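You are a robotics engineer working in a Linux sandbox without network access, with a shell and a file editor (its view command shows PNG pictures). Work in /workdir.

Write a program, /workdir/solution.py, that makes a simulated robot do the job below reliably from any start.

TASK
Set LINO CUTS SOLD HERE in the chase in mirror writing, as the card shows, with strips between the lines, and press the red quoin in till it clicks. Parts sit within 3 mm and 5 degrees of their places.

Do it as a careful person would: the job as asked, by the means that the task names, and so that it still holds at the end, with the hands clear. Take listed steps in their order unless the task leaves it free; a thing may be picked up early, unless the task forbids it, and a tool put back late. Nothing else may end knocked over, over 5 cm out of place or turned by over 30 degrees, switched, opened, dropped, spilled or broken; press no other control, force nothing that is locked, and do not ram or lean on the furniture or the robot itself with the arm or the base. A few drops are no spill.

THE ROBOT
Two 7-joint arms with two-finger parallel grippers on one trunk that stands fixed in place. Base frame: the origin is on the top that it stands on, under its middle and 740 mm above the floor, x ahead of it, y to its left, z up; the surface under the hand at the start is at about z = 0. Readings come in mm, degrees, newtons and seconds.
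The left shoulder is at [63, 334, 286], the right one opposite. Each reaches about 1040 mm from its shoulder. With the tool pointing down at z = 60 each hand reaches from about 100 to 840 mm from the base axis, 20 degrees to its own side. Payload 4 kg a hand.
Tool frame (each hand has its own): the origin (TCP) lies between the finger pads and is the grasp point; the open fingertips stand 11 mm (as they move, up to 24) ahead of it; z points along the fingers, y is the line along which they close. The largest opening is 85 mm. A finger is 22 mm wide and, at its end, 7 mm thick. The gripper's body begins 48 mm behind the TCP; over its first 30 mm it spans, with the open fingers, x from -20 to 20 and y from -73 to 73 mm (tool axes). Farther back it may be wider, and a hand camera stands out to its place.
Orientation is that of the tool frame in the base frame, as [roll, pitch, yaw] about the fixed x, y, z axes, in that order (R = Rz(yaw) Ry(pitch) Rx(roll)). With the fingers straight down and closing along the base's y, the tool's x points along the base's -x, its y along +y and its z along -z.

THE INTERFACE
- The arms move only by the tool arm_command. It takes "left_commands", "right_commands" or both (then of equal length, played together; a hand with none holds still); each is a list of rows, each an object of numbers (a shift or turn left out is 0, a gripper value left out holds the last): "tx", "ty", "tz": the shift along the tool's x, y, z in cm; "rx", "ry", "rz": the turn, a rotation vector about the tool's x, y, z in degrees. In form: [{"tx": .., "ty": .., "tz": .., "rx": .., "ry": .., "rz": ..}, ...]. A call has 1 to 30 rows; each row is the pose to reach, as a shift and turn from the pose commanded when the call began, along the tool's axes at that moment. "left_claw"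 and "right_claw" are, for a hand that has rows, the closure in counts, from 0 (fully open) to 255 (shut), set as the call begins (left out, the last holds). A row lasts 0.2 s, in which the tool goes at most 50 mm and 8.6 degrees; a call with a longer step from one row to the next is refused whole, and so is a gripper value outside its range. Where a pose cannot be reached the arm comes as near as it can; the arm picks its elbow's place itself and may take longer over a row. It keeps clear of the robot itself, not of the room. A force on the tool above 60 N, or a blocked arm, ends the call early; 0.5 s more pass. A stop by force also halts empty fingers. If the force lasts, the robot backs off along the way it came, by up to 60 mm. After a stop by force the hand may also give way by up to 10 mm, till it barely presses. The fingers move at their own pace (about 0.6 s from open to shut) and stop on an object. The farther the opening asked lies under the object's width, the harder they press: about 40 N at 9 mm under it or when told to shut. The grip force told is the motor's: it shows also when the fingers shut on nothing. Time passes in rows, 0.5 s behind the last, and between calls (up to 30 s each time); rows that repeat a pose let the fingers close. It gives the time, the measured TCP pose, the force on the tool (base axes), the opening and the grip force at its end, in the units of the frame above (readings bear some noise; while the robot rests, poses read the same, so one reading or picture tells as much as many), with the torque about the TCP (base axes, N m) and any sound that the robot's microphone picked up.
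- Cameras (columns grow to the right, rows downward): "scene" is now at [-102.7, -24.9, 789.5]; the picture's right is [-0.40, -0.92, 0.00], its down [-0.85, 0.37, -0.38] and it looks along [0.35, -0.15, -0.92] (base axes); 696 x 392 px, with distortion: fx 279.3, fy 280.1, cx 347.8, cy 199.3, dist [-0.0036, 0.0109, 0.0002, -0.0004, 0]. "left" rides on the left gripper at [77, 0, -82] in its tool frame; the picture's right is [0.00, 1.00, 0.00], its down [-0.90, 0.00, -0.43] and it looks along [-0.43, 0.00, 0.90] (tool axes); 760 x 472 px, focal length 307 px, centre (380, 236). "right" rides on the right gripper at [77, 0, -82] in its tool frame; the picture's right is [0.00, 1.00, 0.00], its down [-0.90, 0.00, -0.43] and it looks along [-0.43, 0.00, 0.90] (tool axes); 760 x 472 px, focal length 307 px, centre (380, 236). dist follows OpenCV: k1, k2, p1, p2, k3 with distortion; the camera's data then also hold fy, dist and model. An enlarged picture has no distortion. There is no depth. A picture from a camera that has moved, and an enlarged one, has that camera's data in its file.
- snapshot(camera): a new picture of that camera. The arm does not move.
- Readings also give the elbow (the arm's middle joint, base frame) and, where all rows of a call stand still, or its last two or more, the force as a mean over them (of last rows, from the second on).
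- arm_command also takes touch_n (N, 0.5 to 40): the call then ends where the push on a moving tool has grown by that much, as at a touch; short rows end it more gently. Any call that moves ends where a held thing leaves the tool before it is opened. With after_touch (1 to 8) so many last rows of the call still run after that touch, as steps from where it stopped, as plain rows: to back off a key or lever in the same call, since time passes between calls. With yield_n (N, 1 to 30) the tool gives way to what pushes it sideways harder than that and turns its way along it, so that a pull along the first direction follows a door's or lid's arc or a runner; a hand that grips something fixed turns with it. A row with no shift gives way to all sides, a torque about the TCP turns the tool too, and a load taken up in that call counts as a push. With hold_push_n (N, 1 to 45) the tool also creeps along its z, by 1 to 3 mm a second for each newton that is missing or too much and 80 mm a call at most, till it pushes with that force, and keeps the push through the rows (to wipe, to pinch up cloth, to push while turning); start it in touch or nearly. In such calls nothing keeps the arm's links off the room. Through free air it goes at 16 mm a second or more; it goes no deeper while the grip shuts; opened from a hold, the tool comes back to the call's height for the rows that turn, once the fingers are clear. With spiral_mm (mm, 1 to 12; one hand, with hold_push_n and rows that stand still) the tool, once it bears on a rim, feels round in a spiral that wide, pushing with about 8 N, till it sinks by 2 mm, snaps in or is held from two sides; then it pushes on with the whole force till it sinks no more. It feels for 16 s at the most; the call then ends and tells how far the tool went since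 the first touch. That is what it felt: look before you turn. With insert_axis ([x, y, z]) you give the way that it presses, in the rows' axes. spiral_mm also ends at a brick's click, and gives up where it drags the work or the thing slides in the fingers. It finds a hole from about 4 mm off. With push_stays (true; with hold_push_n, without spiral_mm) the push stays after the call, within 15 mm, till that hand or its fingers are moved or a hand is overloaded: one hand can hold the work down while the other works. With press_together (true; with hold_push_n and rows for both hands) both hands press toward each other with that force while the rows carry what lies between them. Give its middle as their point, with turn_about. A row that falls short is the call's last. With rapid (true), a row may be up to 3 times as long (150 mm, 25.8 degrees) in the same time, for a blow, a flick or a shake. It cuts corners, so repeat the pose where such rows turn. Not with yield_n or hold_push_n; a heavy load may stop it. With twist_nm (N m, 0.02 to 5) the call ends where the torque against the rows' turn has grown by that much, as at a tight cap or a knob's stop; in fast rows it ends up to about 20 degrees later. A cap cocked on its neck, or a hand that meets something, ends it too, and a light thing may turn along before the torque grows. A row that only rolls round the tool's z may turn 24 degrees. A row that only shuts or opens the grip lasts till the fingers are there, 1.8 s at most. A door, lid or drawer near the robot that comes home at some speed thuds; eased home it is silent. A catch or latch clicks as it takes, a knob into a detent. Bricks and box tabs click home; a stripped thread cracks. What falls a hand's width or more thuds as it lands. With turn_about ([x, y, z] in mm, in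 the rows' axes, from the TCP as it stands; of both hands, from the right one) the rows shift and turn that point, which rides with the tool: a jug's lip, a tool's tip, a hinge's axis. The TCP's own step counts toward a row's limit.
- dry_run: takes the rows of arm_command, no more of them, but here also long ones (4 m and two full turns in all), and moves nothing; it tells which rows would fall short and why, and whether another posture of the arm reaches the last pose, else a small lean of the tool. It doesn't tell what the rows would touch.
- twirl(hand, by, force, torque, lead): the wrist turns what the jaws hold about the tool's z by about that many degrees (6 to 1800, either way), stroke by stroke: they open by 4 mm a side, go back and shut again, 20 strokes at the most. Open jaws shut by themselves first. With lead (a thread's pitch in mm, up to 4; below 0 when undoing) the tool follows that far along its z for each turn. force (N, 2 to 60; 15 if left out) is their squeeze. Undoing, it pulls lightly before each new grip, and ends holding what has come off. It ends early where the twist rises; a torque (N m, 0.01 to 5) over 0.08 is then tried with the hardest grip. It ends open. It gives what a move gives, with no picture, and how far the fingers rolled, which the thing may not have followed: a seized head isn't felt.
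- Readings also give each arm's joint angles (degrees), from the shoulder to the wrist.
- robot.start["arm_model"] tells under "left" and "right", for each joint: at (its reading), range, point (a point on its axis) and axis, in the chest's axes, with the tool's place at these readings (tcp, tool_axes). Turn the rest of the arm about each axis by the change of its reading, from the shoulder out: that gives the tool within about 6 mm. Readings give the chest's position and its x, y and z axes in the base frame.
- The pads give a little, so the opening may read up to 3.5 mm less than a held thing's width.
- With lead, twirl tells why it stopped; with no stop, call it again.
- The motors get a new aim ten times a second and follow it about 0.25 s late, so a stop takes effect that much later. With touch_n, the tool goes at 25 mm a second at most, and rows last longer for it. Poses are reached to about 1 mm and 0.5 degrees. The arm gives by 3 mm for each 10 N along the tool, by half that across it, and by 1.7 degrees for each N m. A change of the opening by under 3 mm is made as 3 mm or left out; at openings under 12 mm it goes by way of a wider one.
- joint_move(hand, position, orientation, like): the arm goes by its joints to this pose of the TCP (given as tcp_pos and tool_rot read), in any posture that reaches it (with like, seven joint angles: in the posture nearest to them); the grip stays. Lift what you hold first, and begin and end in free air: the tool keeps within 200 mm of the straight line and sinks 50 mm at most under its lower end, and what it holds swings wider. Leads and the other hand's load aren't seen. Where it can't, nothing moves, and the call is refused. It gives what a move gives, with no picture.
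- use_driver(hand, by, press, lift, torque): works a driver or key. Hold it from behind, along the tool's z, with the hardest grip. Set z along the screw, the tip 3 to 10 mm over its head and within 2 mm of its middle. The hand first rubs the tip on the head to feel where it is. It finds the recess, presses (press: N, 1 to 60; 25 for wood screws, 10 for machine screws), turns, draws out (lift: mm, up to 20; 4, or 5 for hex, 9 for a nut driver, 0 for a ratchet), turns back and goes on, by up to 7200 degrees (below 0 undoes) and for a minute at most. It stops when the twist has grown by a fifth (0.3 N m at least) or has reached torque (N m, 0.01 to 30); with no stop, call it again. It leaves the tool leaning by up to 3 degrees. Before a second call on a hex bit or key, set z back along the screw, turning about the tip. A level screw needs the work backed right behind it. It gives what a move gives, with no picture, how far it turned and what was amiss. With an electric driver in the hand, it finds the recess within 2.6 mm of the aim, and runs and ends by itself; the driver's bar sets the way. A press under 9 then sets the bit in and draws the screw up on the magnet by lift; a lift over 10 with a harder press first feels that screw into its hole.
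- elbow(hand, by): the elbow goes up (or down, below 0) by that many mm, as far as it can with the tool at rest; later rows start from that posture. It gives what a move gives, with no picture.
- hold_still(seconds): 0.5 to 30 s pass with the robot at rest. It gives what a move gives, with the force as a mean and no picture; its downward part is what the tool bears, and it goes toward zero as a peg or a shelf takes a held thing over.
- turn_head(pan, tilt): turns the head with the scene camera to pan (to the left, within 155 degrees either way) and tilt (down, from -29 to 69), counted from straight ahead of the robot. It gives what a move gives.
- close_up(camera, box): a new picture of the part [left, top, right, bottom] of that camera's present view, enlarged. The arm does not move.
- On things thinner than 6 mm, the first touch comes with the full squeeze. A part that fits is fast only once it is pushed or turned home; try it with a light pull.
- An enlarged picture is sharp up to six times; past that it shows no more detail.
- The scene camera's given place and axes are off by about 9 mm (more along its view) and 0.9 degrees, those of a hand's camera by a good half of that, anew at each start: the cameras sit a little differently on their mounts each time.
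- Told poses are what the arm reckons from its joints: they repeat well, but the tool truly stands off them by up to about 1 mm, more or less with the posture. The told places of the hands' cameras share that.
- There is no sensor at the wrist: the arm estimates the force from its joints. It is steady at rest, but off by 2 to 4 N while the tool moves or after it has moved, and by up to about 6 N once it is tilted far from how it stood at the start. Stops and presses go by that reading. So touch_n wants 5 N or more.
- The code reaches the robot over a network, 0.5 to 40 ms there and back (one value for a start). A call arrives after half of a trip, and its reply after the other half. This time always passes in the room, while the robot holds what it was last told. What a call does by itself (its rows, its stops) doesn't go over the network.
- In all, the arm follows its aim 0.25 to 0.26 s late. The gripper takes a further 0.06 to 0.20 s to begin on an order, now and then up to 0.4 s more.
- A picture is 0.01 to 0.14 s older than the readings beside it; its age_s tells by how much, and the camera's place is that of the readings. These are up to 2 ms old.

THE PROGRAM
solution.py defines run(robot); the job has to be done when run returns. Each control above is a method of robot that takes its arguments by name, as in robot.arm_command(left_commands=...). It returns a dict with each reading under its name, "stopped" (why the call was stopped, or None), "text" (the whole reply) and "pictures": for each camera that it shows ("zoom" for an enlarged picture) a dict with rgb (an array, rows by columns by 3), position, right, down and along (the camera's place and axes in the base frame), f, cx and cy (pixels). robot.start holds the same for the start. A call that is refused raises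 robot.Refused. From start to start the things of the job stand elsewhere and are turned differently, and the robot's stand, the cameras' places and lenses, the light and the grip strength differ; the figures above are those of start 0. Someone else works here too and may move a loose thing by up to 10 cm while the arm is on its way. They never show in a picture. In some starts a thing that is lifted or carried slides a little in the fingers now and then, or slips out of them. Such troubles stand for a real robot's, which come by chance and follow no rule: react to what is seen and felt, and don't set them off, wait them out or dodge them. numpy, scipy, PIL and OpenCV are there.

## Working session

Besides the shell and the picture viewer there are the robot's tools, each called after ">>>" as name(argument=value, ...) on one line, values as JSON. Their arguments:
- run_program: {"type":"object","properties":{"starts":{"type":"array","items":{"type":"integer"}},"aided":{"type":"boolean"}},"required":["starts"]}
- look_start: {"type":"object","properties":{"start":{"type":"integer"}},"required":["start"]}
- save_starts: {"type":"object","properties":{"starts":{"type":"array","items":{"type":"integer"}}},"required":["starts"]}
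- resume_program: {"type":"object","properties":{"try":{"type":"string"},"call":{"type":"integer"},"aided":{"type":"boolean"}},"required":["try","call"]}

Start 0 reads:
clock: 0.0
left_tcp_pos: [375.6, -9.2, 346.0]
left_tool_rot: [-180.0, 0.0, -180.0]
left_contact_force: [0.0, 0.0, 0.0]
left_torque: [0.0, 0.0, 0.0]
left_finger_gap: 85.2
left_gripper_force: 0.1
left_joint angles: [33.7, 22.4, -20.8, 72.8, 7.8, 86.2, 126.5]
left_elbow: [194.9, 246.8, 676.1]
right_tcp_pos: [466.2, -556.5, 298.6]
right_tool_rot: [179.9, 0.0, -180.0]
right_contact_force: [0.0, 0.0, 0.0]
right_torque: [0.0, 0.0, 0.0]
right_finger_gap: 85.2
right_gripper_force: 0.1
right_joint angles: [-7.4, 23.7, 33.6, 81.2, -13.1, 79.1, -138.8]
right_elbow: [230.0, -358.9, 669.9]
chest position: [0.1, 0.0, 285.8]
chest axes: [[1.0, -0.0004, 0.0], [0.0004, 1.0, 0.0], [0.0, 0.0, 1.0]]
head pan, tilt: [-23.5, 67.4]
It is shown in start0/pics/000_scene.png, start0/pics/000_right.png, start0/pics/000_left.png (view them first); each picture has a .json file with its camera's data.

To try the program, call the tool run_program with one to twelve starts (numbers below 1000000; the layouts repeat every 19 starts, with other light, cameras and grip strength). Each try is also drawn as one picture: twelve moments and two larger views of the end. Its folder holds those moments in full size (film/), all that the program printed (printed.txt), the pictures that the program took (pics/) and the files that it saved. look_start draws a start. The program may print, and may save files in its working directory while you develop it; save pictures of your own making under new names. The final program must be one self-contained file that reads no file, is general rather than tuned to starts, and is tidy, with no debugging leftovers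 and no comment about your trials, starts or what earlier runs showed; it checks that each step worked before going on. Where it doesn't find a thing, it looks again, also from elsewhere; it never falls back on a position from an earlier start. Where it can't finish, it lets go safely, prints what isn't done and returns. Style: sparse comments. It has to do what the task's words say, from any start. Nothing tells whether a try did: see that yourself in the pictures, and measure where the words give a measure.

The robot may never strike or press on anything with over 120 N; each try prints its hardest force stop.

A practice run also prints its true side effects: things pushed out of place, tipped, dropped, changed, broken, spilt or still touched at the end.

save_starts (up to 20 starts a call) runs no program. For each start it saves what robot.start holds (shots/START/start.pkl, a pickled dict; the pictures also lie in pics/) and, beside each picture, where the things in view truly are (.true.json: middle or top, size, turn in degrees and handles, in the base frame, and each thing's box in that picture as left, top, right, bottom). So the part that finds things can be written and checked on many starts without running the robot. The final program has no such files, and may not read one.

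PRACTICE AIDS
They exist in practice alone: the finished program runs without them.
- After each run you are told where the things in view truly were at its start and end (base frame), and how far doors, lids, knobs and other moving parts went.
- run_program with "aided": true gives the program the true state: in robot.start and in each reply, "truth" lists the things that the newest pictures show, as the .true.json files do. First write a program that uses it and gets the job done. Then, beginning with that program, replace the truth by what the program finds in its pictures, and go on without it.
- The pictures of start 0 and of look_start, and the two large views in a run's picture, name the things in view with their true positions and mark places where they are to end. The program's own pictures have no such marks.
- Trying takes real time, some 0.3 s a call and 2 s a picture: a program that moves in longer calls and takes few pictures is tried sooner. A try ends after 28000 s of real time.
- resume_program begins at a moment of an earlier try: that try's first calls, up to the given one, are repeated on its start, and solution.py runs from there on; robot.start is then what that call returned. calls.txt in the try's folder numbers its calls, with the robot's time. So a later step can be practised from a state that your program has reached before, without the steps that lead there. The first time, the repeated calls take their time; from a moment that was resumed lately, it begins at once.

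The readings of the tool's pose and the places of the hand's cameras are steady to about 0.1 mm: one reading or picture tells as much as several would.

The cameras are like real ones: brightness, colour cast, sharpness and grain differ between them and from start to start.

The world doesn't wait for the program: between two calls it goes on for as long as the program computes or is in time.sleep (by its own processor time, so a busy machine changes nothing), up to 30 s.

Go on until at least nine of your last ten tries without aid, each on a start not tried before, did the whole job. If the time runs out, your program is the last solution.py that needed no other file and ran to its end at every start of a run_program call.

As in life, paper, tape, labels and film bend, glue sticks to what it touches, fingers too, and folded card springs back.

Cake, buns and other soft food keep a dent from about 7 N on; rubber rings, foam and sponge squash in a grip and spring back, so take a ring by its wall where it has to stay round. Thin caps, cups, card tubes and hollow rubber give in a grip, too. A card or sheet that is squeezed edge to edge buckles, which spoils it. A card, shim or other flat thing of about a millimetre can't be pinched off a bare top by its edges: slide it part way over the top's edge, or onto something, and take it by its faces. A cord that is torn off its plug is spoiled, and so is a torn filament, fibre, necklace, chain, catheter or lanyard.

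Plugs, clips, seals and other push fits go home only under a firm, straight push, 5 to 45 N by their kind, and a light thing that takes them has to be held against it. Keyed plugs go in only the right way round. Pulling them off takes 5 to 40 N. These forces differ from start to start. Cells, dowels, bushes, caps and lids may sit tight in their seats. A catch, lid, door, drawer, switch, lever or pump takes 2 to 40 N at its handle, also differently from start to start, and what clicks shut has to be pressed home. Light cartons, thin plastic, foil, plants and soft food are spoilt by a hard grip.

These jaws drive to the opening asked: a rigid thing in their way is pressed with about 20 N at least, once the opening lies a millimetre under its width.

```bash
cd /workdir; ls -laR . | head -50; for f in start0/pics/*.json; do echo $f; cat $f; echo; done; nproc; free -g; python3 -V; pip list 2>/dev/null
```

```text
.:
total 16
drwxr-xr-x  4 agent agent 4096 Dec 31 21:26 .
drwxr-xr-x 22 root  root  4096 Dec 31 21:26 ..
drwxr-xr-x  2 agent agent 4096 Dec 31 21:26 pics
drwxr-xr-x  3 agent agent 4096 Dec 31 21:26 start0

./pics:
total 8
drwxr-xr-x 2 agent agent 4096 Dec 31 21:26 .
drwxr-xr-x 4 agent agent 4096 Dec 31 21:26 ..

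./start0:
total 12
drwxr-xr-x 3 agent agent 4096 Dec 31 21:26 .
drwxr-xr-x 4 agent agent 4096 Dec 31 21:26 ..
drwxr-xr-x 2 agent agent 4096 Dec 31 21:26 pics

./start0/pics:
total 1428
drwxr-xr-x 2 agent agent   4096 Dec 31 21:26 .
drwxr-xr-x 3 agent agent   4096 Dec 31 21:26 ..
-rw-r--r-- 1 agent agent    190 Jan  1  1970 000_left.json
-rw-r--r-- 1 agent agent 562449 Jan  1  1970 000_left.png
-rw-r--r-- 1 agent agent    193 Jan  1  1970 000_right.json
-rw-r--r-- 1 agent agent 503541 Jan  1  1970 000_right.png
-rw-r--r-- 1 agent agent    273 Jan  1  1970 000_scene.json
-rw-r--r-- 1 agent agent 369126 Jan  1  1970 000_scene.png
start0/pics/000_left.json
{"position": [299.2, -8.9, 428.0], "right": [0.001, 1.0, 0.0011], "down": [0.9022, -0.0013, 0.4313], "along": [0.4313, 0.0005, -0.9022], "f": 306.8, "cx": 380.0, "cy": 236.0, "age_s": 0.115}
start0/pics/000_right.json
{"position": [388.2, -555.6, 380.1], "right": [0.0007, 1.0, 0.0018], "down": [0.9023, -0.0013, 0.4311], "along": [0.4311, 0.0014, -0.9023], "f": 306.8, "cx": 380.0, "cy": 236.0, "age_s": 0.094}
start0/pics/000_scene.json
{"position": [-102.7, -24.9, 789.5], "right": [-0.399, -0.917, 0.0], "down": [-0.8468, 0.3685, -0.3835], "along": [0.3517, -0.153, -0.9235], "f": 279.3, "cx": 347.8, "cy": 199.3, "fy": 280.1, "dist": [-0.0036, 0.0109, 0.0002, -0.0004, 0], "model": "radial", "age_s": 0.101}
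2
               total        used        free      shared  buff/cache   available
Mem:               3           0           3           0           0           3
Swap:              0           0           0
Python 3.13.15
```

View /workdir/start0/pics/000_scene.png

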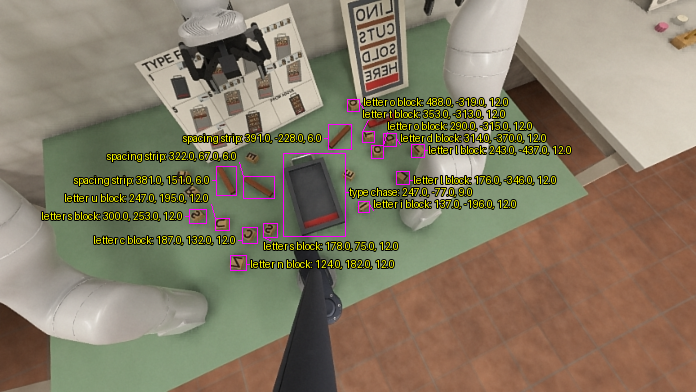

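View /workdir/start0/pics/000_right.png

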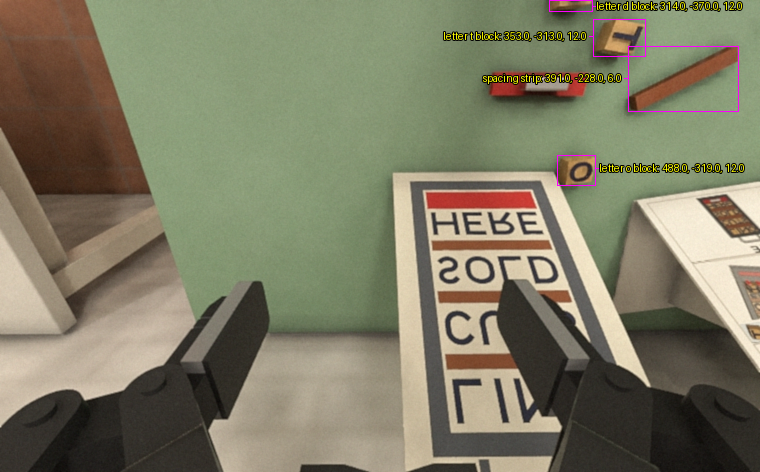

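View /workdir/start0/pics/000_left.png

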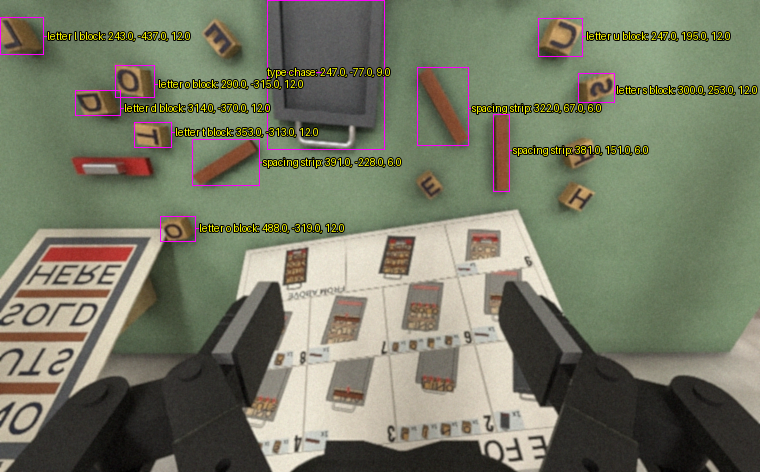

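>>> save_starts(starts=[0,1,2,3,4,5,6,7,8,9,10,11,12,13,14,15,16,17,18])

```text
shots/0: start.pkl, pics/000_scene.true.json, pics/000_right.true.json, pics/000_left.true.json
shots/1: start.pkl, pics/000_scene.true.json, pics/000_right.true.json, pics/000_left.true.json
shots/2: start.pkl, pics/000_scene.true.json, pics/000_right.true.json, pics/000_left.true.json
shots/3: start.pkl, pics/000_scene.true.json, pics/000_right.true.json, pics/000_left.true.json
shots/4: start.pkl, pics/000_scene.true.json, pics/000_right.true.json, pics/000_left.true.json
shots/5: start.pkl, pics/000_scene.true.json, pics/000_right.true.json, pics/000_left.true.json
shots/6: start.pkl, pics/000_scene.true.json, pics/000_right.true.json, pics/000_left.true.json
shots/7: start.pkl, pics/000_scene.true.json, pics/000_right.true.json, pics/000_left.true.json
shots/8: start.pkl, pics/000_scene.true.json, pics/000_right.true.json, pics/000_left.true.json
shots/9: start.pkl, pics/000_scene.true.json, pics/000_right.true.json, pics/000_left.true.json
shots/10: start.pkl, pics/000_scene.true.json, pics/000_right.true.json, pics/000_left.true.json
shots/11: start.pkl, pics/000_scene.true.json, pics/000_right.true.json, pics/000_left.true.json
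shots/12: start.pkl, pics/000_scene.true.json, pics/000_right.true.json, pics/000_left.true.json
shots/13: start.pkl, pics/000_scene.true.json, pics/000_right.true.json, pics/000_left.true.json
shots/14: start.pkl, pics/000_scene.true.json, pics/000_right.true.json, pics/000_left.true.json
shots/15: start.pkl, pics/000_scene.true.json, pics/000_right.true.json, pics/000_left.true.json
shots/16: start.pkl, pics/000_scene.true.json, pics/000_right.true.json, pics/000_left.true.json
shots/17: start.pkl, pics/000_scene.true.json, pics/000_right.true.json, pics/000_left.true.json
shots/18: start.pkl, pics/000_scene.true.json, pics/000_right.true.json, pics/000_left.true.json
```

>>> look_start(start=1)

```text
clock: 0.0
left_tcp_pos: [412.9, 202.8, 303.1]
left_tool_rot: [180.0, 0.0, 180.0]
left_contact_force: [0.0, 0.0, 0.0]
left_torque: [0.0, 0.0, 0.0]
left_finger_gap: 85.1
left_gripper_force: 0.1
left_joint angles: [-7.6, 12.7, -33.7, 95.3, 7.3, 74.2, 152.6]
left_elbow: [147.0, 348.1, 697.0]
right_tcp_pos: [484.9, -245.7, 333.4]
right_tool_rot: [180.0, 0.1, 179.9]
right_contact_force: [0.0, 0.0, 0.0]
right_torque: [0.0, 0.0, 0.0]
right_finger_gap: 85.1
right_gripper_force: 0.0
right_joint angles: [-29.2, 30.4, -68.1, 80.1, 28.1, 87.7, 143.0]
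right_elbow: [237.0, -440.0, 652.1]
chest position: [-0.0, 0.1, 286.0]
chest axes: [[1.0, -0.0004, 0.0], [0.0004, 1.0, 0.0], [0.0, 0.0, 1.0]]
head pan, tilt: [0.2, 66.9]
pictures: runs/002_start1/pics/000_scene.png, runs/002_start1/pics/000_right.png, runs/002_start1/pics/000_left.png
```

```bash
cd /workdir; ls -R shots/0 runs; cat shots/0/pics/000_scene.true.json; echo; python3 -c "
import pickle
d=pickle.load(open('shots/0/start.pkl','rb'))
for k,v in d.items():
    if k=='pictures':
        for c,p in v.items():
            print(c,{a:(b if a!='rgb' else b.shape) for a,b in p.items()})
    else: print(k,':',v)
"; python3 -c "
import numpy,scipy,cv2,PIL;print(numpy.__version__,scipy.__version__,cv2.__version__,PIL.__version__)"; python3 -c "import matplotlib"; python3 -c "import sklearn"; fc-list | head
```

```text
runs:
002_start1

runs/002_start1:
pics

runs/002_start1/pics:
000_left.json
000_left.png
000_right.json
000_right.png
000_scene.json
000_scene.png

shots/0:
pics
start.pkl

shots/0/pics:
000_left.json
000_left.png
000_left.true.json
000_right.json
000_right.png
000_right.true.json
000_scene.json
000_scene.png
000_scene.true.json
{"time_s": 0.0, "things": [{"name": "type chase", "centre": [247.0, -77.0, 9.0], "size": [129.0, 252.0, 18.0], "yaw": -95.0, "tilt": 0, "foot_top_z": [0.0, 18.0], "box": [283, 153, 345, 236]}, {"name": "letter l block", "centre": [176.0, -346.0, 12.0], "size": [24.0, 30.0, 23.0], "yaw": -63.0, "tilt": 0, "foot_top_z": [0.0, 23.0], "box": [396, 171, 409, 184]}, {"name": "letter i block", "centre": [137.0, -196.0, 12.0], "size": [16.0, 30.0, 23.0], "yaw": 11.0, "tilt": 0, "foot_top_z": [0.0, 23.0], "box": [358, 201, 369, 212]}, {"name": "letter n block", "centre": [124.0, 182.0, 12.0], "size": [32.0, 30.0, 23.0], "yaw": -32.0, "tilt":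 0, "foot_top_z": [0.0, 23.0], "box": [230, 255, 246, 270]}, {"name": "letter o block", "centre": [290.0, -315.0, 12.0], "size": [28.0, 30.0, 23.0], "yaw": -100.0, "tilt": 0, "foot_top_z": [0.0, 23.0], "box": [371, 145, 383, 158]}, {"name": "spacing strip", "centre": [322.0, 67.0, 6.0], "size": [100.0, 16.0, 12.0], "yaw": 34.0, "tilt": 0, "foot_top_z": [0.0, 12.0], "box": [243, 176, 274, 198]}, {"name": "letter c block", "centre": [187.0, 132.0, 12.0], "size": [25.0, 30.0, 23.0], "yaw": -141.0, "tilt": 0, "foot_top_z": [0.0, 23.0], "box": [242, 227, 257, 243]}, {"name": "letter u block", "centre": [247.0, 195.0, 12.0], "size": [28.0, 30.0, 23.0], "yaw": 163.0, "tilt": 0, "foot_top_z": [0.0, 23.0], "box": [215, 218, 229, 230]}, {"name": "letter t block", "centre": [353.0, -313.0, 12.0], "size": [25.0, 30.0, 23.0], "yaw": -9.0, "tilt": 0, "foot_top_z": [0.0, 23.0], "box": [362, 131, 374, 142]}, {"name": "letter s block", "centre": [300.0, 253.0, 12.0], "size": [22.0, 30.0, 23.0], "yaw": -160.0, "tilt": 0, "foot_top_z": [0.0, 23.0], "box": [189, 209, 206, 223]}, {"name": "spacing strip", "centre": [381.0, 151.0, 6.0], "size": [100.0, 16.0, 12.0], "yaw": -170.0, "tilt": 0, "foot_top_z": [0.0, 12.0], "box": [216, 166, 236, 195]}, {"name": "letter s block", "centre": [178.0, 75.0, 12.0], "size": [22.0, 30.0, 23.0], "yaw": -136.0, "tilt": 0, "foot_top_z": [0.0, 23.0], "box": [263, 223, 277, 237]}, {"name": "letter o block", "centre": [488.0, -319.0, 12.0], "size": [28.0, 30.0, 23.0], "yaw": 8.0, "tilt": 0, "foot_top_z": [0.0, 23.0], "box": [347, 99, 359, 111]}, {"name": "letter l block", "centre": [243.0, -437.0, 12.0], "size": [24.0, 30.0, 23.0], "yaw": 101.0, "tilt": 0, "foot_top_z": [0.0, 23.0], "box": [411, 144, 424, 157]}, {"name": "letter d block", "centre": [314.0, -370.0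, 12.0], "size": [26.0, 30.0, 23.0], "yaw": -176.0, "tilt": 0, "foot_top_z": [0.0, 23.0], "box": [383, 133, 396, 146]}, {"name": "spacing strip", "centre": [391.0, -228.0, 6.0], "size": [100.0, 16.0, 12.0], "yaw": -62.0, "tilt": 0, "foot_top_z": [0.0, 12.0], "box": [328, 124, 351, 149]}]}
stopped : None
text : clock: 0.0
left_tcp_pos: [375.6, -9.2, 346.0]
left_tool_rot: [-180.0, 0.0, -180.0]
left_contact_force: [0.0, 0.0, 0.0]
left_torque: [0.0, 0.0, 0.0]
left_finger_gap: 85.2
left_gripper_force: 0.1
left_joint angles: [33.7, 22.4, -20.8, 72.8, 7.8, 86.2, 126.5]
left_elbow: [194.9, 246.8, 676.1]
right_tcp_pos: [466.2, -556.5, 298.6]
right_tool_rot: [179.9, 0.0, -180.0]
right_contact_force: [0.0, 0.0, 0.0]
right_torque: [0.0, 0.0, 0.0]
right_finger_gap: 85.2
right_gripper_force: 0.1
right_joint angles: [-7.4, 23.7, 33.6, 81.2, -13.1, 79.1, -138.8]
right_elbow: [230.0, -358.9, 669.9]
chest position: [0.1, 0.0, 285.8]
chest axes: [[1.0, -0.0004, 0.0], [0.0004, 1.0, 0.0], [0.0, 0.0, 1.0]]
head pan, tilt: [-23.5, 67.4]
clock : 0.0
left_tcp_pos : [375.6, -9.2, 346.0]
left_tool_rot : [-180.0, 0.0, -180.0]
left_contact_force : [0.0, 0.0, 0.0]
left_torque : [0.0, 0.0, 0.0]
left_finger_gap : 85.2
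left_gripper_force : 0.1
left_joint angles : [33.7, 22.4, -20.8, 72.8, 7.8, 86.2, 126.5]
left_elbow : [194.9, 246.8, 676.1]
right_tcp_pos : [466.2, -556.5, 298.6]
right_tool_rot : [179.9, 0.0, -180.0]
right_contact_force : [0.0, 0.0, 0.0]
right_torque : [0.0, 0.0, 0.0]
right_finger_gap : 85.2
right_gripper_force : 0.1
right_joint angles : [-7.4, 23.7, 33.6, 81.2, -13.1, 79.1, -138.8]
right_elbow : [230.0, -358.9, 669.9]
chest position : [0.1, 0.0, 285.8]
chest axes : [[1.0, -0.0004, 0.0], [0.0004, 1.0, 0.0], [0.0, 0.0, 1.0]]
head pan, tilt : [-23.5, 67.4]
scene {'position': array([-102.7,  -24.9,  789.5]), 'right': array([-0.399, -0.917,  0.   ]), 'down': array([-0.8468,  0.3685, -0.3835]), 'along': array([ 0.3517, -0.153 , -0.9235]), 'f': 279.3, 'cx': 347.8, 'cy': 199.3, 'fy': 280.1, 'dist': array([-0.0036,  0.0109,  0.0002, -0.0004,  0.    ]), 'model': 'radial', 'age_s': 0.101, 'rgb': (392, 696, 3)}
right {'position': array([ 388.2, -555.6,  380.1]), 'right': array([7.0e-04, 1.0e+00, 1.8e-03]), 'down': array([ 0.9023, -0.0013,  0.4311]), 'along': array([ 0.4311,  0.0014, -0.9023]), 'f': 306.8, 'cx': 380.0, 'cy': 236.0, 'age_s': 0.094, 'rgb': (472, 760, 3)}
left {'position': array([299.2,  -8.9, 428. ]), 'right': array([0.001 , 1.    , 0.0011]), 'down': array([ 0.9022, -0.0013,  0.4313]), 'along': array([ 4.313e-01,  5.000e-04, -9.022e-01]), 'f': 306.8, 'cx': 380.0, 'cy': 236.0, 'age_s': 0.115, 'rgb': (472, 760, 3)}
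arm_model : {'left': {'at': [33.66, 22.38, -20.79, 72.81, 7.76, 86.2, 126.5], 'range': [[-175.0, 175.0], [-126.0, 126.0], [-175.0, 175.0], [2.0, 145.0], [-175.0, 175.0], [-117.0, 117.0], [-175.0, 175.0]], 'point': [[60.0, 330.0, -128.3], [63.0, 334.5, 0.0], [133.2, 295.4, 194.6], [194.8, 247.2, 390.0], [313.4, 76.2, 376.9], [376.1, -8.9, 369.9], [375.9, -9.0, 202.4]], 'axis': [[0.0, 0.0, -1.0], [0.5542, 0.8324, 0.0], [0.3169, -0.211, 0.9247], [0.7913, 0.5963, -0.1351], [0.5932, -0.8023, -0.0667], [0.8041, 0.5945, -0.0004], [-0.0005, 0.0001, -1.0]], 'slides': [False, False, False, False, False, False, False], 'tcp': [375.8, -9.0, 60.4], 'tool_axes': [[-1.0, 0.0004, 0.0005], [0.0004, 1.0, 0.0001], [-0.0005, 0.0001, -1.0]]}, 'right': {'at': [-7.4, 23.75, 33.56, 81.15, -13.14, 79.09, -138.8], 'range': [[-175.0, 175.0], [-126.0, 126.0], [-175.0, 175.0], [2.0, 145.0], [-175.0, 175.0], [-117.0, 117.0], [-175.0, 175.0]], 'point': [[60.0, -330.0, -128.3], [59.3, -335.3, 0.0], [142.5, -352.6, 192.6], [230.4, -358.6, 383.8], [388.2, -488.5, 342.6], [466.6, -556.9, 322.4], [466.5, -556.5, 154.9]], 'axis': [[0.0, 0.0, 1.0], [0.1287, 0.9917, 0.0], [-0.3993, 0.0518, -0.9153], [0.6091, 0.7613, -0.2226], [-0.7385, 0.6467, 0.1908], [0.6588, 0.7523, 0.0006], [0.0008, -0.0014, 1.0]], 'slides': [False, False, False, False, False, False, False], 'tcp': [466.4, -556.3, 12.9], 'tool_axes': [[-1.0, 0.0003, 0.0008], [0.0003, 1.0, 0.0014], [-0.0008, 0.0014, -1.0]]}}
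2.3.5 1.16.1 4.12.0 12.3.0Traceback (most recent call last):
  File "<string>", line 1, in <module>
    import matplotlib
ModuleNotFoundError: No module named 'matplotlib'
Traceback (most recent call last):
  File "<string>", line 1, in <module>
    import sklearn
ModuleNotFoundError: No module named 'sklearn'
bash: fc-list: command not found
```

View /workdir/runs/002_start1/pics/000_scene.png

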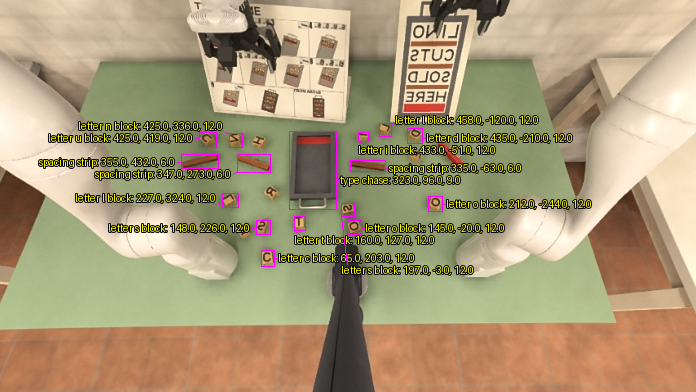

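View /workdir/runs/002_start1/pics/000_left.png

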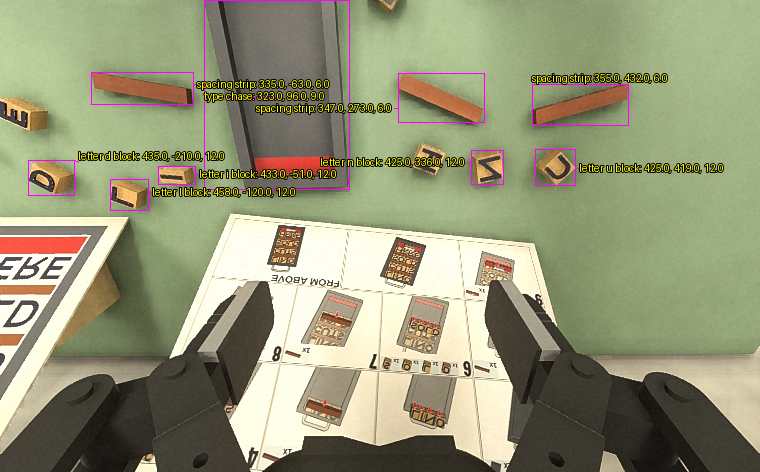

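View /workdir/runs/002_start1/pics/000_right.png

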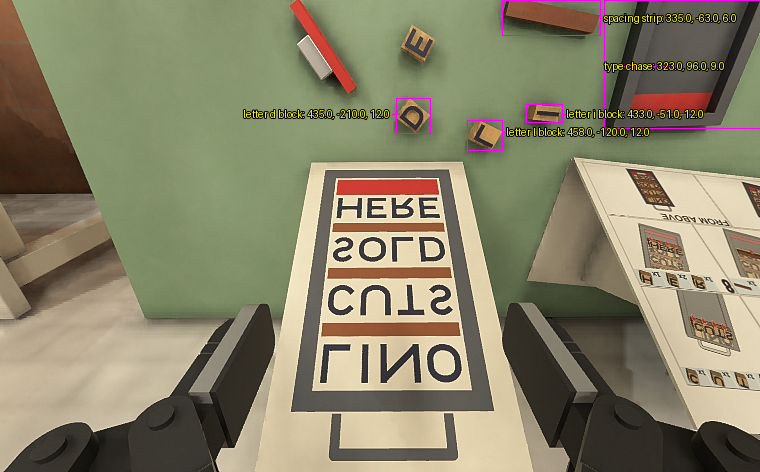

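```bash
cd /workdir; python3 -c "
import json,pickle
for s in range(19):
    d=pickle.load(open(f'shots/{s}/start.pkl','rb'))
    th={}
    for c in ['scene','left','right']:
        t=json.load(open(f'shots/{s}/pics/000_{c}.true.json'))['things']
        for x in t: th[(x['name'],tuple(x['centre']))]=x
    ch=[x for x in th.values() if 'chase' in x['name']]
    print(s,len(th),[(c['centre'],c['yaw'],c['size']) for c in ch], d['left_tcp_pos'],d['right_tcp_pos'],d['head pan, tilt'],d['chest position'])
    import numpy as np
    P=np.array([x['centre'] for x in th.values()])
    print('   ',P.min(0),P.max(0), sorted(set((x['name'],tuple(x['size'])) for x in th.values())) if s<3 else '')
"
python3 -c "
import cv2,numpy as np
for k in range(0,19,6):
    ims=[cv2.imread(f'/workdir/shots/{s}/pics/000_scene.png') for s in range(k,min(k+6,19))]
    print([i.shape for i in ims])
    while len(ims)<6: ims.append(np.zeros_like(ims[0]))
    ims=[cv2.resize(i,(696,392)) for i in ims]
    cv2.imwrite(f'/workdir/pics/m{k}.png',np.vstack([np.hstack(ims[i:i+2]) for i in (0,2,4)]))
"
```

```text
0 16 [([247.0, -77.0, 9.0], -95.0, [129.0, 252.0, 18.0])] [375.6, -9.2, 346.0] [466.2, -556.5, 298.6] [-23.5, 67.4] [0.1, 0.0, 285.8]
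    [ 124. -437.    6.] [488. 253.  12.] [('letter c block', (25.0, 30.0, 23.0)), ('letter d block', (26.0, 30.0, 23.0)), ('letter i block', (16.0, 30.0, 23.0)), ('letter l block', (24.0, 30.0, 23.0)), ('letter n block', (32.0, 30.0, 23.0)), ('letter o block', (28.0, 30.0, 23.0)), ('letter s block', (22.0, 30.0, 23.0)), ('letter t block', (25.0, 30.0, 23.0)), ('letter u block', (28.0, 30.0, 23.0)), ('spacing strip', (100.0, 16.0, 12.0)), ('type chase', (129.0, 252.0, 18.0))]
1 16 [([323.0, 96.0, 9.0], 91.0, [129.0, 252.0, 18.0])] [412.9, 202.8, 303.1] [484.9, -245.7, 333.4] [0.2, 66.9] [-0.0, 0.1, 286.0]
    [  65. -244.    6.] [458. 432.  12.] [('letter c block', (25.0, 30.0, 23.0)), ('letter d block', (26.0, 30.0, 23.0)), ('letter i block', (16.0, 30.0, 23.0)), ('letter l block', (24.0, 30.0, 23.0)), ('letter n block', (32.0, 30.0, 23.0)), ('letter o block', (28.0, 30.0, 23.0)), ('letter s block', (22.0, 30.0, 23.0)), ('letter t block', (25.0, 30.0, 23.0)), ('letter u block', (28.0, 30.0, 23.0)), ('spacing strip', (100.0, 16.0, 12.0)), ('type chase', (129.0, 252.0, 18.0))]
2 16 [([507.0, 3.0, 9.0], -1.0, [129.0, 252.0, 18.0])] [431.3, 159.2, 296.7] [491.7, -232.0, 321.9] [19.2, 62.9] [-0.1, 0.1, 285.8]
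    [ 156. -189.    6.] [892. 167.  12.] [('letter c block', (25.0, 30.0, 23.0)), ('letter d block', (26.0, 30.0, 23.0)), ('letter i block', (16.0, 30.0, 23.0)), ('letter l block', (24.0, 30.0, 23.0)), ('letter n block', (32.0, 30.0, 23.0)), ('letter o block', (28.0, 30.0, 23.0)), ('letter s block', (22.0, 30.0, 23.0)), ('letter t block', (25.0, 30.0, 23.0)), ('letter u block', (28.0, 30.0, 23.0)), ('spacing strip', (100.0, 16.0, 12.0)), ('type chase', (129.0, 252.0, 18.0))]
3 16 [([329.0, -248.0, 9.0], -90.0, [129.0, 252.0, 18.0])] [543.0, -20.8, 312.7] [487.9, -545.4, 266.7] [-24.2, 58.6] [0.2, 0.0, 285.8]
    [  88. -618.    6.] [459.  98.  12.] 
4 16 [([281.0, -199.0, 9.0], -84.0, [129.0, 252.0, 18.0])] [540.3, -60.4, 311.7] [438.5, -554.8, 265.3] [-16.6, 64.5] [0.0, 0.1, 285.8]
    [  97. -574.    6.] [425. 171.  12.] 
5 16 [([326.0, -312.0, 9.0], -94.0, [129.0, 252.0, 18.0])] [375.2, -30.5, 254.7] [466.9, -590.1, 238.0] [-24.5, 62.4] [0.1, -0.0, 285.7]
    [ 115. -680.    6.] [466.  69.  12.] 
6 16 [([326.0, 126.0, 9.0], -80.0, [129.0, 252.0, 18.0])] [456.4, 54.5, 239.3] [464.9, -390.3, 310.0] [11.2, 58.6] [-0.0, 0.0, 285.8]
    [ 134. -298.    6.] [496. 481.  12.] 
7 16 [([253.0, 98.0, 9.0], -78.0, [129.0, 252.0, 18.0])] [512.0, 181.9, 241.0] [417.5, -194.2, 344.7] [11.8, 64.6] [0.0, 0.1, 285.8]
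    [  53. -273.    6.] [459. 426.  12.] 
8 16 [([300.0, -138.0, 9.0], -88.0, [129.0, 252.0, 18.0])] [372.4, -54.3, 236.9] [440.8, -609.3, 258.4] [-8.6, 62.9] [-0.2, 0.1, 285.8]
    [  75. -435.    6.] [545. 277.  12.] 
9 16 [([496.0, 29.0, 9.0], 10.0, [129.0, 252.0, 18.0])] [429.1, 164.8, 312.4] [499.3, -215.5, 289.4] [-1.9, 57.1] [0.0, -0.1, 285.8]
    [ 123. -186.    6.] [917. 228.  12.] 
10 16 [([325.0, 84.0, 9.0], -95.0, [129.0, 252.0, 18.0])] [448.9, 98.5, 249.6] [459.2, -291.0, 304.7] [0.2, 67.8] [0.0, 0.1, 285.7]
    [  88. -296.    6.] [594. 547.  12.] 
11 16 [([316.0, -100.0, 9.0], -90.0, [129.0, 252.0, 18.0])] [540.4, -56.0, 306.1] [407.7, -475.6, 314.7] [-12.1, 66.2] [-0.2, 0.1, 285.7]
    [ 139. -472.    6.] [463. 259.  12.] 
12 16 [([501.0, 19.0, 9.0], 0.0, [129.0, 252.0, 18.0])] [442.3, 126.3, 344.5] [486.6, -241.1, 309.0] [-15.1, 58.5] [0.2, 0.0, 285.7]
    [ 182. -225.    6.] [891. 120.  12.] 
13 16 [([444.0, -205.0, 9.0], -42.0, [129.0, 252.0, 18.0])] [543.0, -10.7, 324.7] [422.4, -436.9, 321.4] [-2.4, 58.3] [-0.0, 0.1, 285.7]
    [ 198. -592.    6.] [684. 109.  12.] 
14 16 [([266.0, 150.0, 9.0], -90.0, [129.0, 252.0, 18.0])] [424.1, 178.6, 336.2] [492.9, -229.7, 279.0] [9.2, 63.2] [0.0, 0.1, 285.7]
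    [ 114. -242.    6.] [419. 551.  12.] 
15 16 [([340.0, -153.0, 9.0], -90.0, [129.0, 252.0, 18.0])] [542.9, -25.8, 279.7] [407.5, -476.7, 341.5] [-22.4, 63.0] [-0.1, -0.1, 286.0]
    [ 119. -567.    6.] [457. 257.  12.] 
16 16 [([321.0, 138.0, 9.0], -97.0, [129.0, 252.0, 18.0])] [450.6, 91.4, 261.3] [450.3, -304.5, 319.1] [10.4, 63.2] [-0.0, -0.1, 285.8]
    [ 117. -339.    6.] [459. 464.  12.] 
17 16 [([500.0, 16.0, 9.0], 0.0, [129.0, 252.0, 18.0])] [426.6, 171.2, 251.8] [493.9, -226.9, 275.9] [-2.0, 55.2] [0.0, -0.1, 285.7]
    [ 156. -243.    6.] [933. 188.  12.] 
18 16 [([300.0, -41.0, 9.0], -54.0, [129.0, 252.0, 18.0])] [373.0, -49.9, 341.8] [393.8, -505.3, 332.1] [-10.8, 64.9] [0.1, -0.1, 285.9]
    [  14. -455.    6.] [607. 214.  12.] 
[(392, 696, 3), (392, 696, 3), (392, 696, 3), (392, 696, 3), (392, 696, 3), (392, 696, 3)]
[(392, 696, 3), (392, 696, 3), (392, 696, 3), (392, 696, 3), (392, 696, 3), (392, 696, 3)]
[(392, 696, 3), (392, 696, 3), (392, 696, 3), (392, 696, 3), (392, 696, 3), (392, 696, 3)]
[(392, 696, 3)]
```

View /workdir/pics/m0.png

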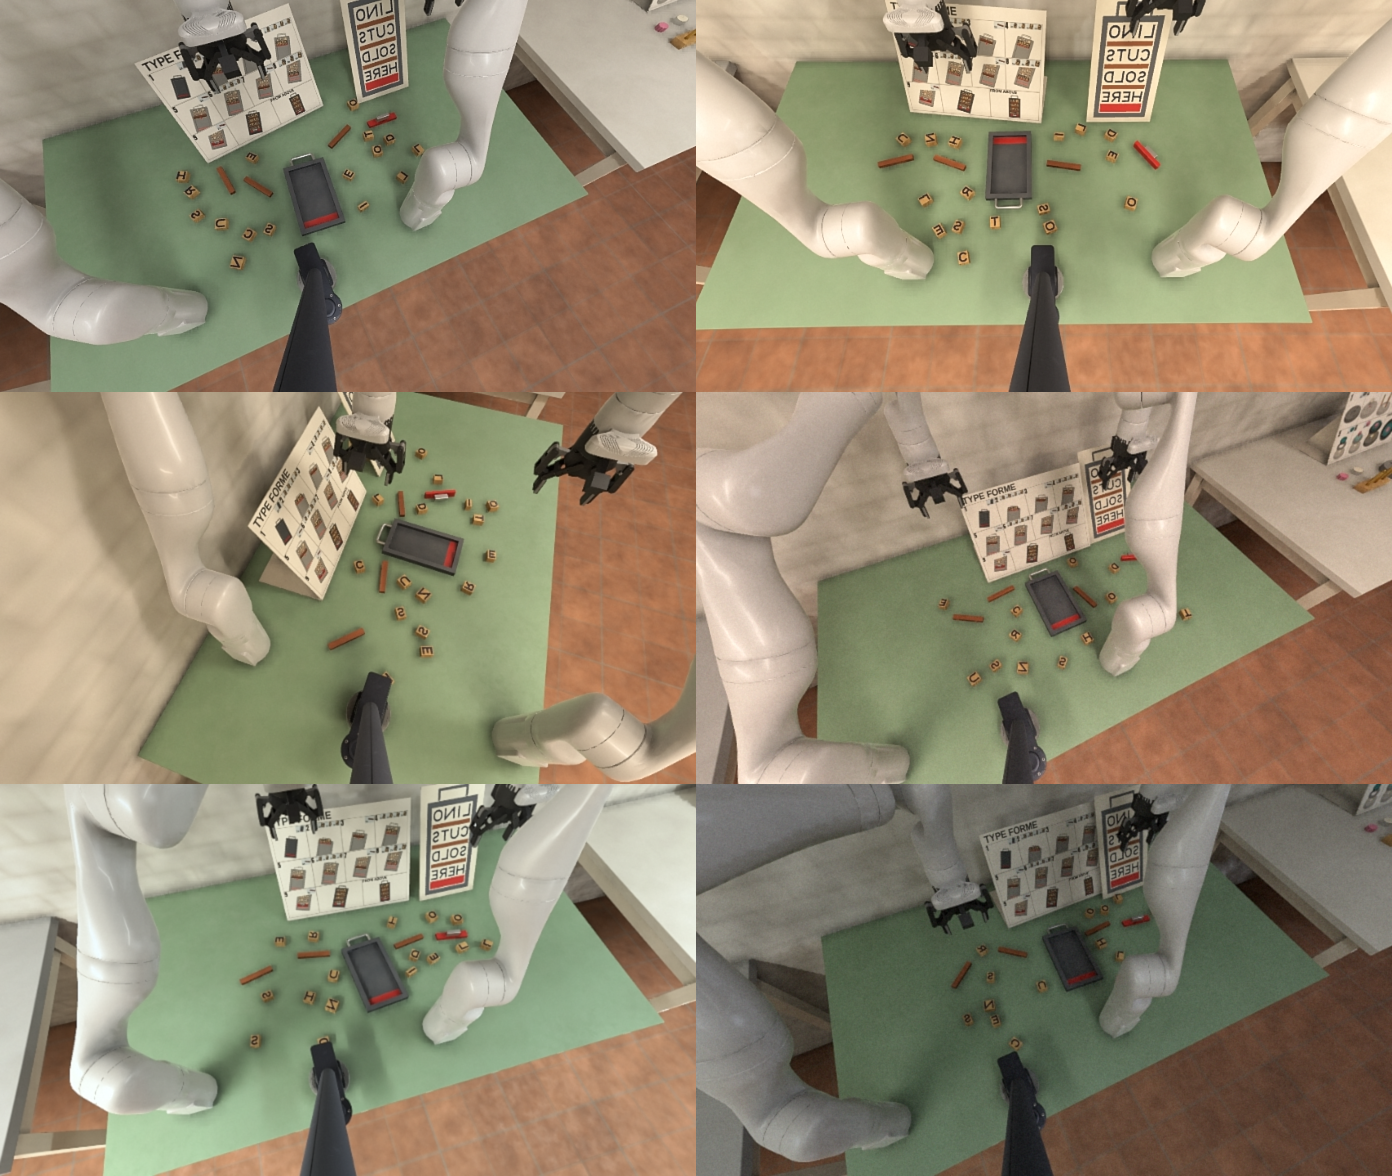

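View /workdir/pics/m6.png

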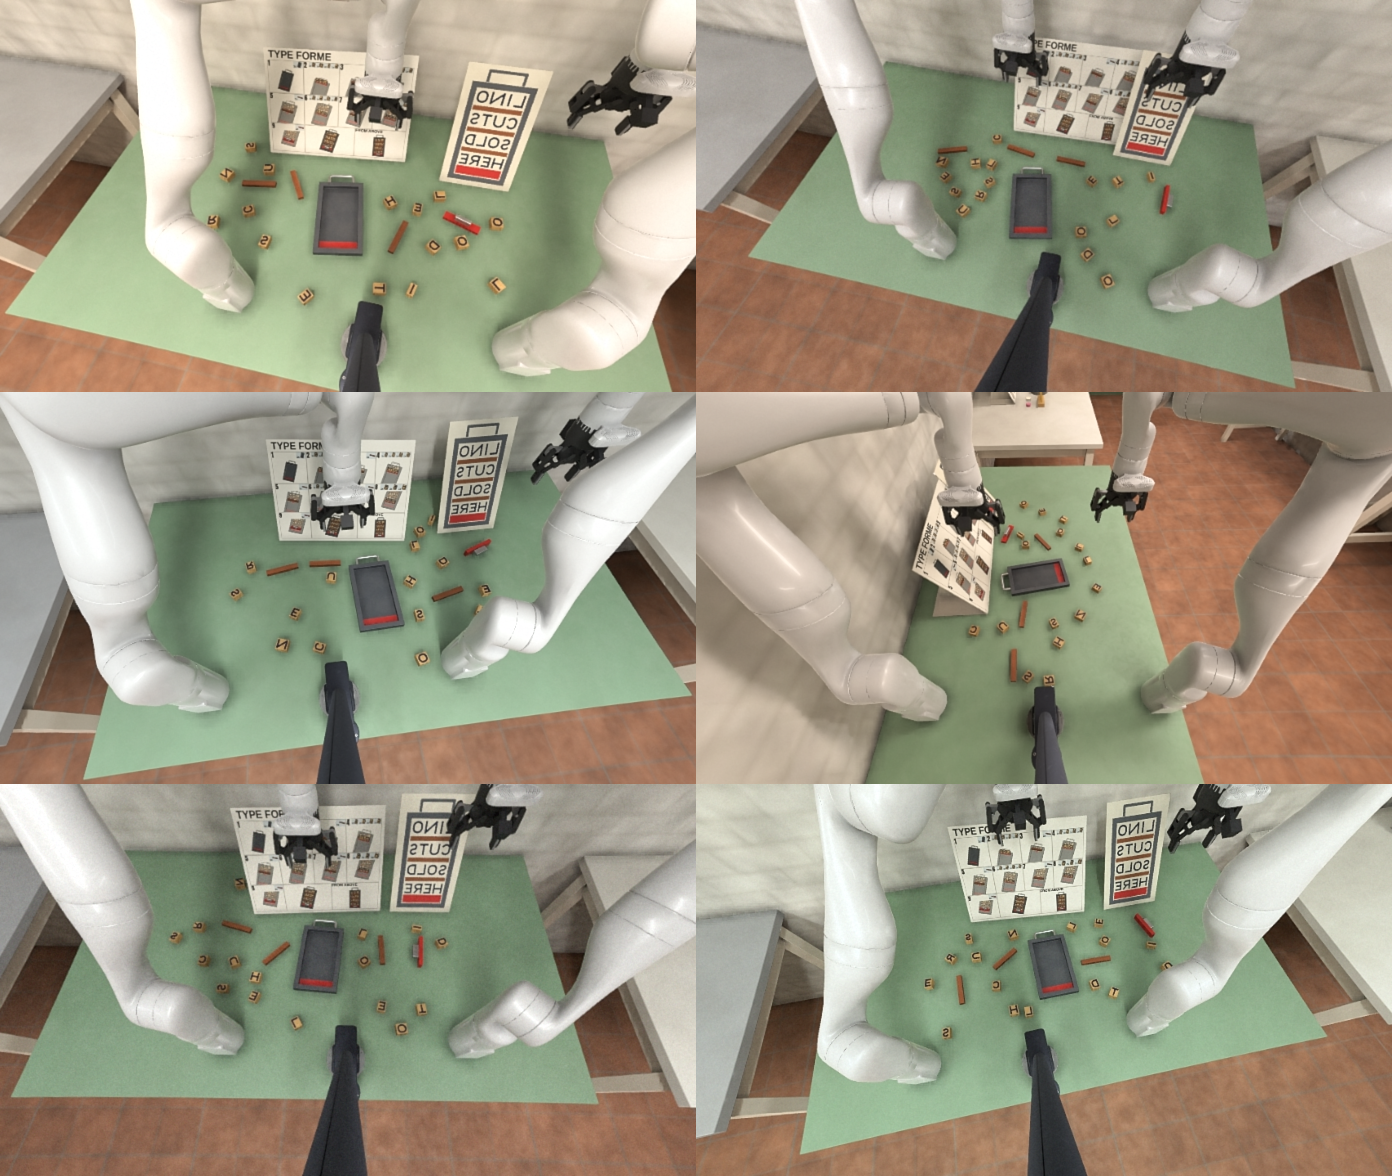

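View /workdir/pics/m12.png

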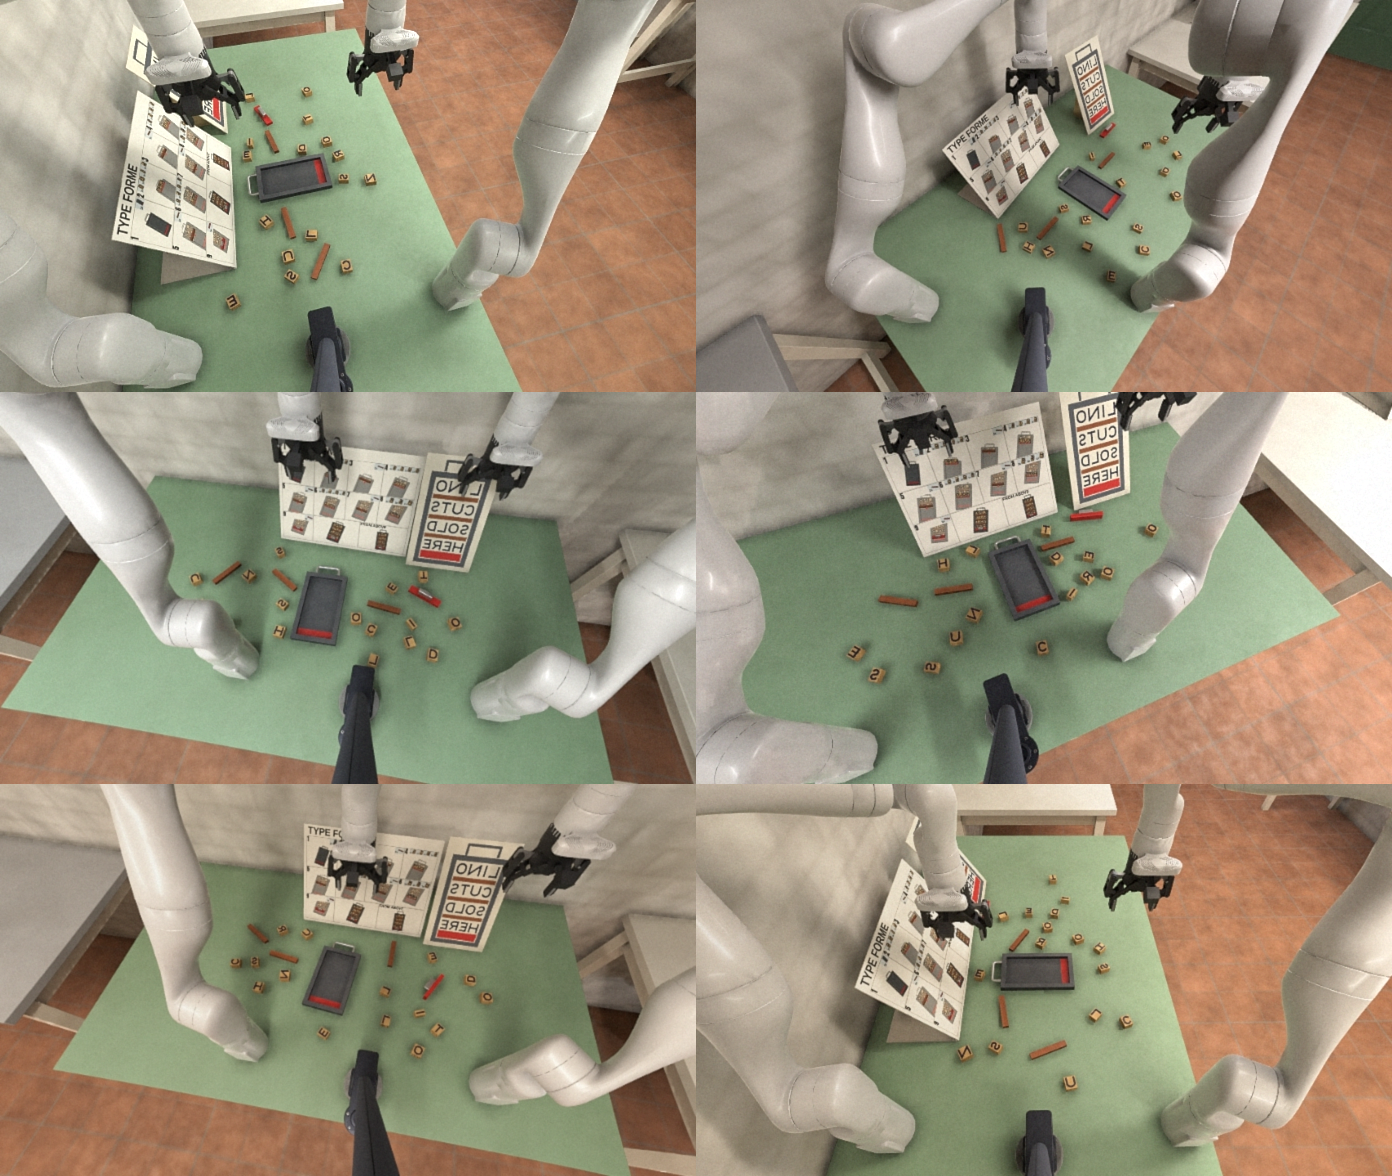

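```bash
mkdir -p /workdir/dev; cd /workdir; cat > dev/base.py <<'EOF'
import time
import numpy as np
import cv2
from scipy.spatial.transform import Rotation as Rot

def down(yaw, pitch=0.0):
    return Rot.from_euler('z', yaw, degrees=True).as_matrix() @ Rot.from_euler('y', pitch, degrees=True).as_matrix() @ np.diag([-1.0, 1, -1])

class B:
    def __init__(s, robot):
        s.r = robot; s.last = robot.start
    def pose(s, h):
        return np.array(s.last[h+'_tcp_pos']), Rot.from_euler('xyz', s.last[h+'_tool_rot'], degrees=True).as_matrix()
    def rows(s, h, p, R, step=40, astep=8):
        p0, R0 = s.pose(h)
        d = R0.T @ (np.array(p) - p0); rv = np.degrees(Rot.from_matrix(R0.T @ R).as_rotvec())
        n = max(1, int(np.ceil(max(np.linalg.norm(d)/step, np.linalg.norm(rv)/astep))))
        return [dict(zip(['tx','ty','tz','rx','ry','rz'], map(float, np.r_[d/10, rv]*(i+1)/n))) for i in range(n)]
    def move(s, h, p, R, claw=None, step=40, **kw):
        rows = s.rows(h, p, R, step)
        if claw is not None: kw[h+'_claw'] = claw
        s.last = s.r.arm_command(**{h+'_commands': rows[:30]}, **kw)
        return s.last
def show(r):
    print({k:(v if k!='pictures' else {c:(p['rgb'].shape,p['f']) for c,p in v.items()}) for k,v in r.items() if k not in('arm_model',)})
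EOF
cat dev/base.py > solution.py; cat >> solution.py <<'EOF'
def run(robot):
    b = B(robot)
    print(robot.start.get('truth'))
    print([m for m in dir(robot) if not m.startswith('_')])
    t=time.time()
    r = b.move('left', [400, 130, 200], down(0)); show(r); print(time.time()-t)
    t=time.time()
    r = robot.snapshot(camera='left'); show(r); print(time.time()-t)
    r = b.move('left', [300, 400, 300], down(0))
    t=time.time()
    r = robot.close_up(camera='scene', box=[260,40,430,170]); show(r); print(time.time()-t)
    r = robot.close_up(camera='scene', box=[430,55,570,195])
    r = robot.close_up(camera='scene', box=[300,165,380,265])
    r = robot.close_up(camera='scene', box=[420,190,510,260])
    r = b.move('left', [400, 130, 260], down(0,-30))
    r = robot.snapshot(camera='left')
    r = b.move('left', [370, 130, 150], down(0,20))
    r = robot.snapshot(camera='left')
    r = robot.close_up(camera='left', box=[230,0,530,300])
    r = b.move('right', [370, -250, 120], down(0,0))
    r = robot.snapshot(camera='right')
    print(robot.dry_run(right_commands=b.rows('right',[900,0,20],down(0),step=500)))
    print(robot.dry_run(right_commands=b.rows('right',[60,200,20],down(0),step=500)))
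EOF
```

```text
(no output)
```

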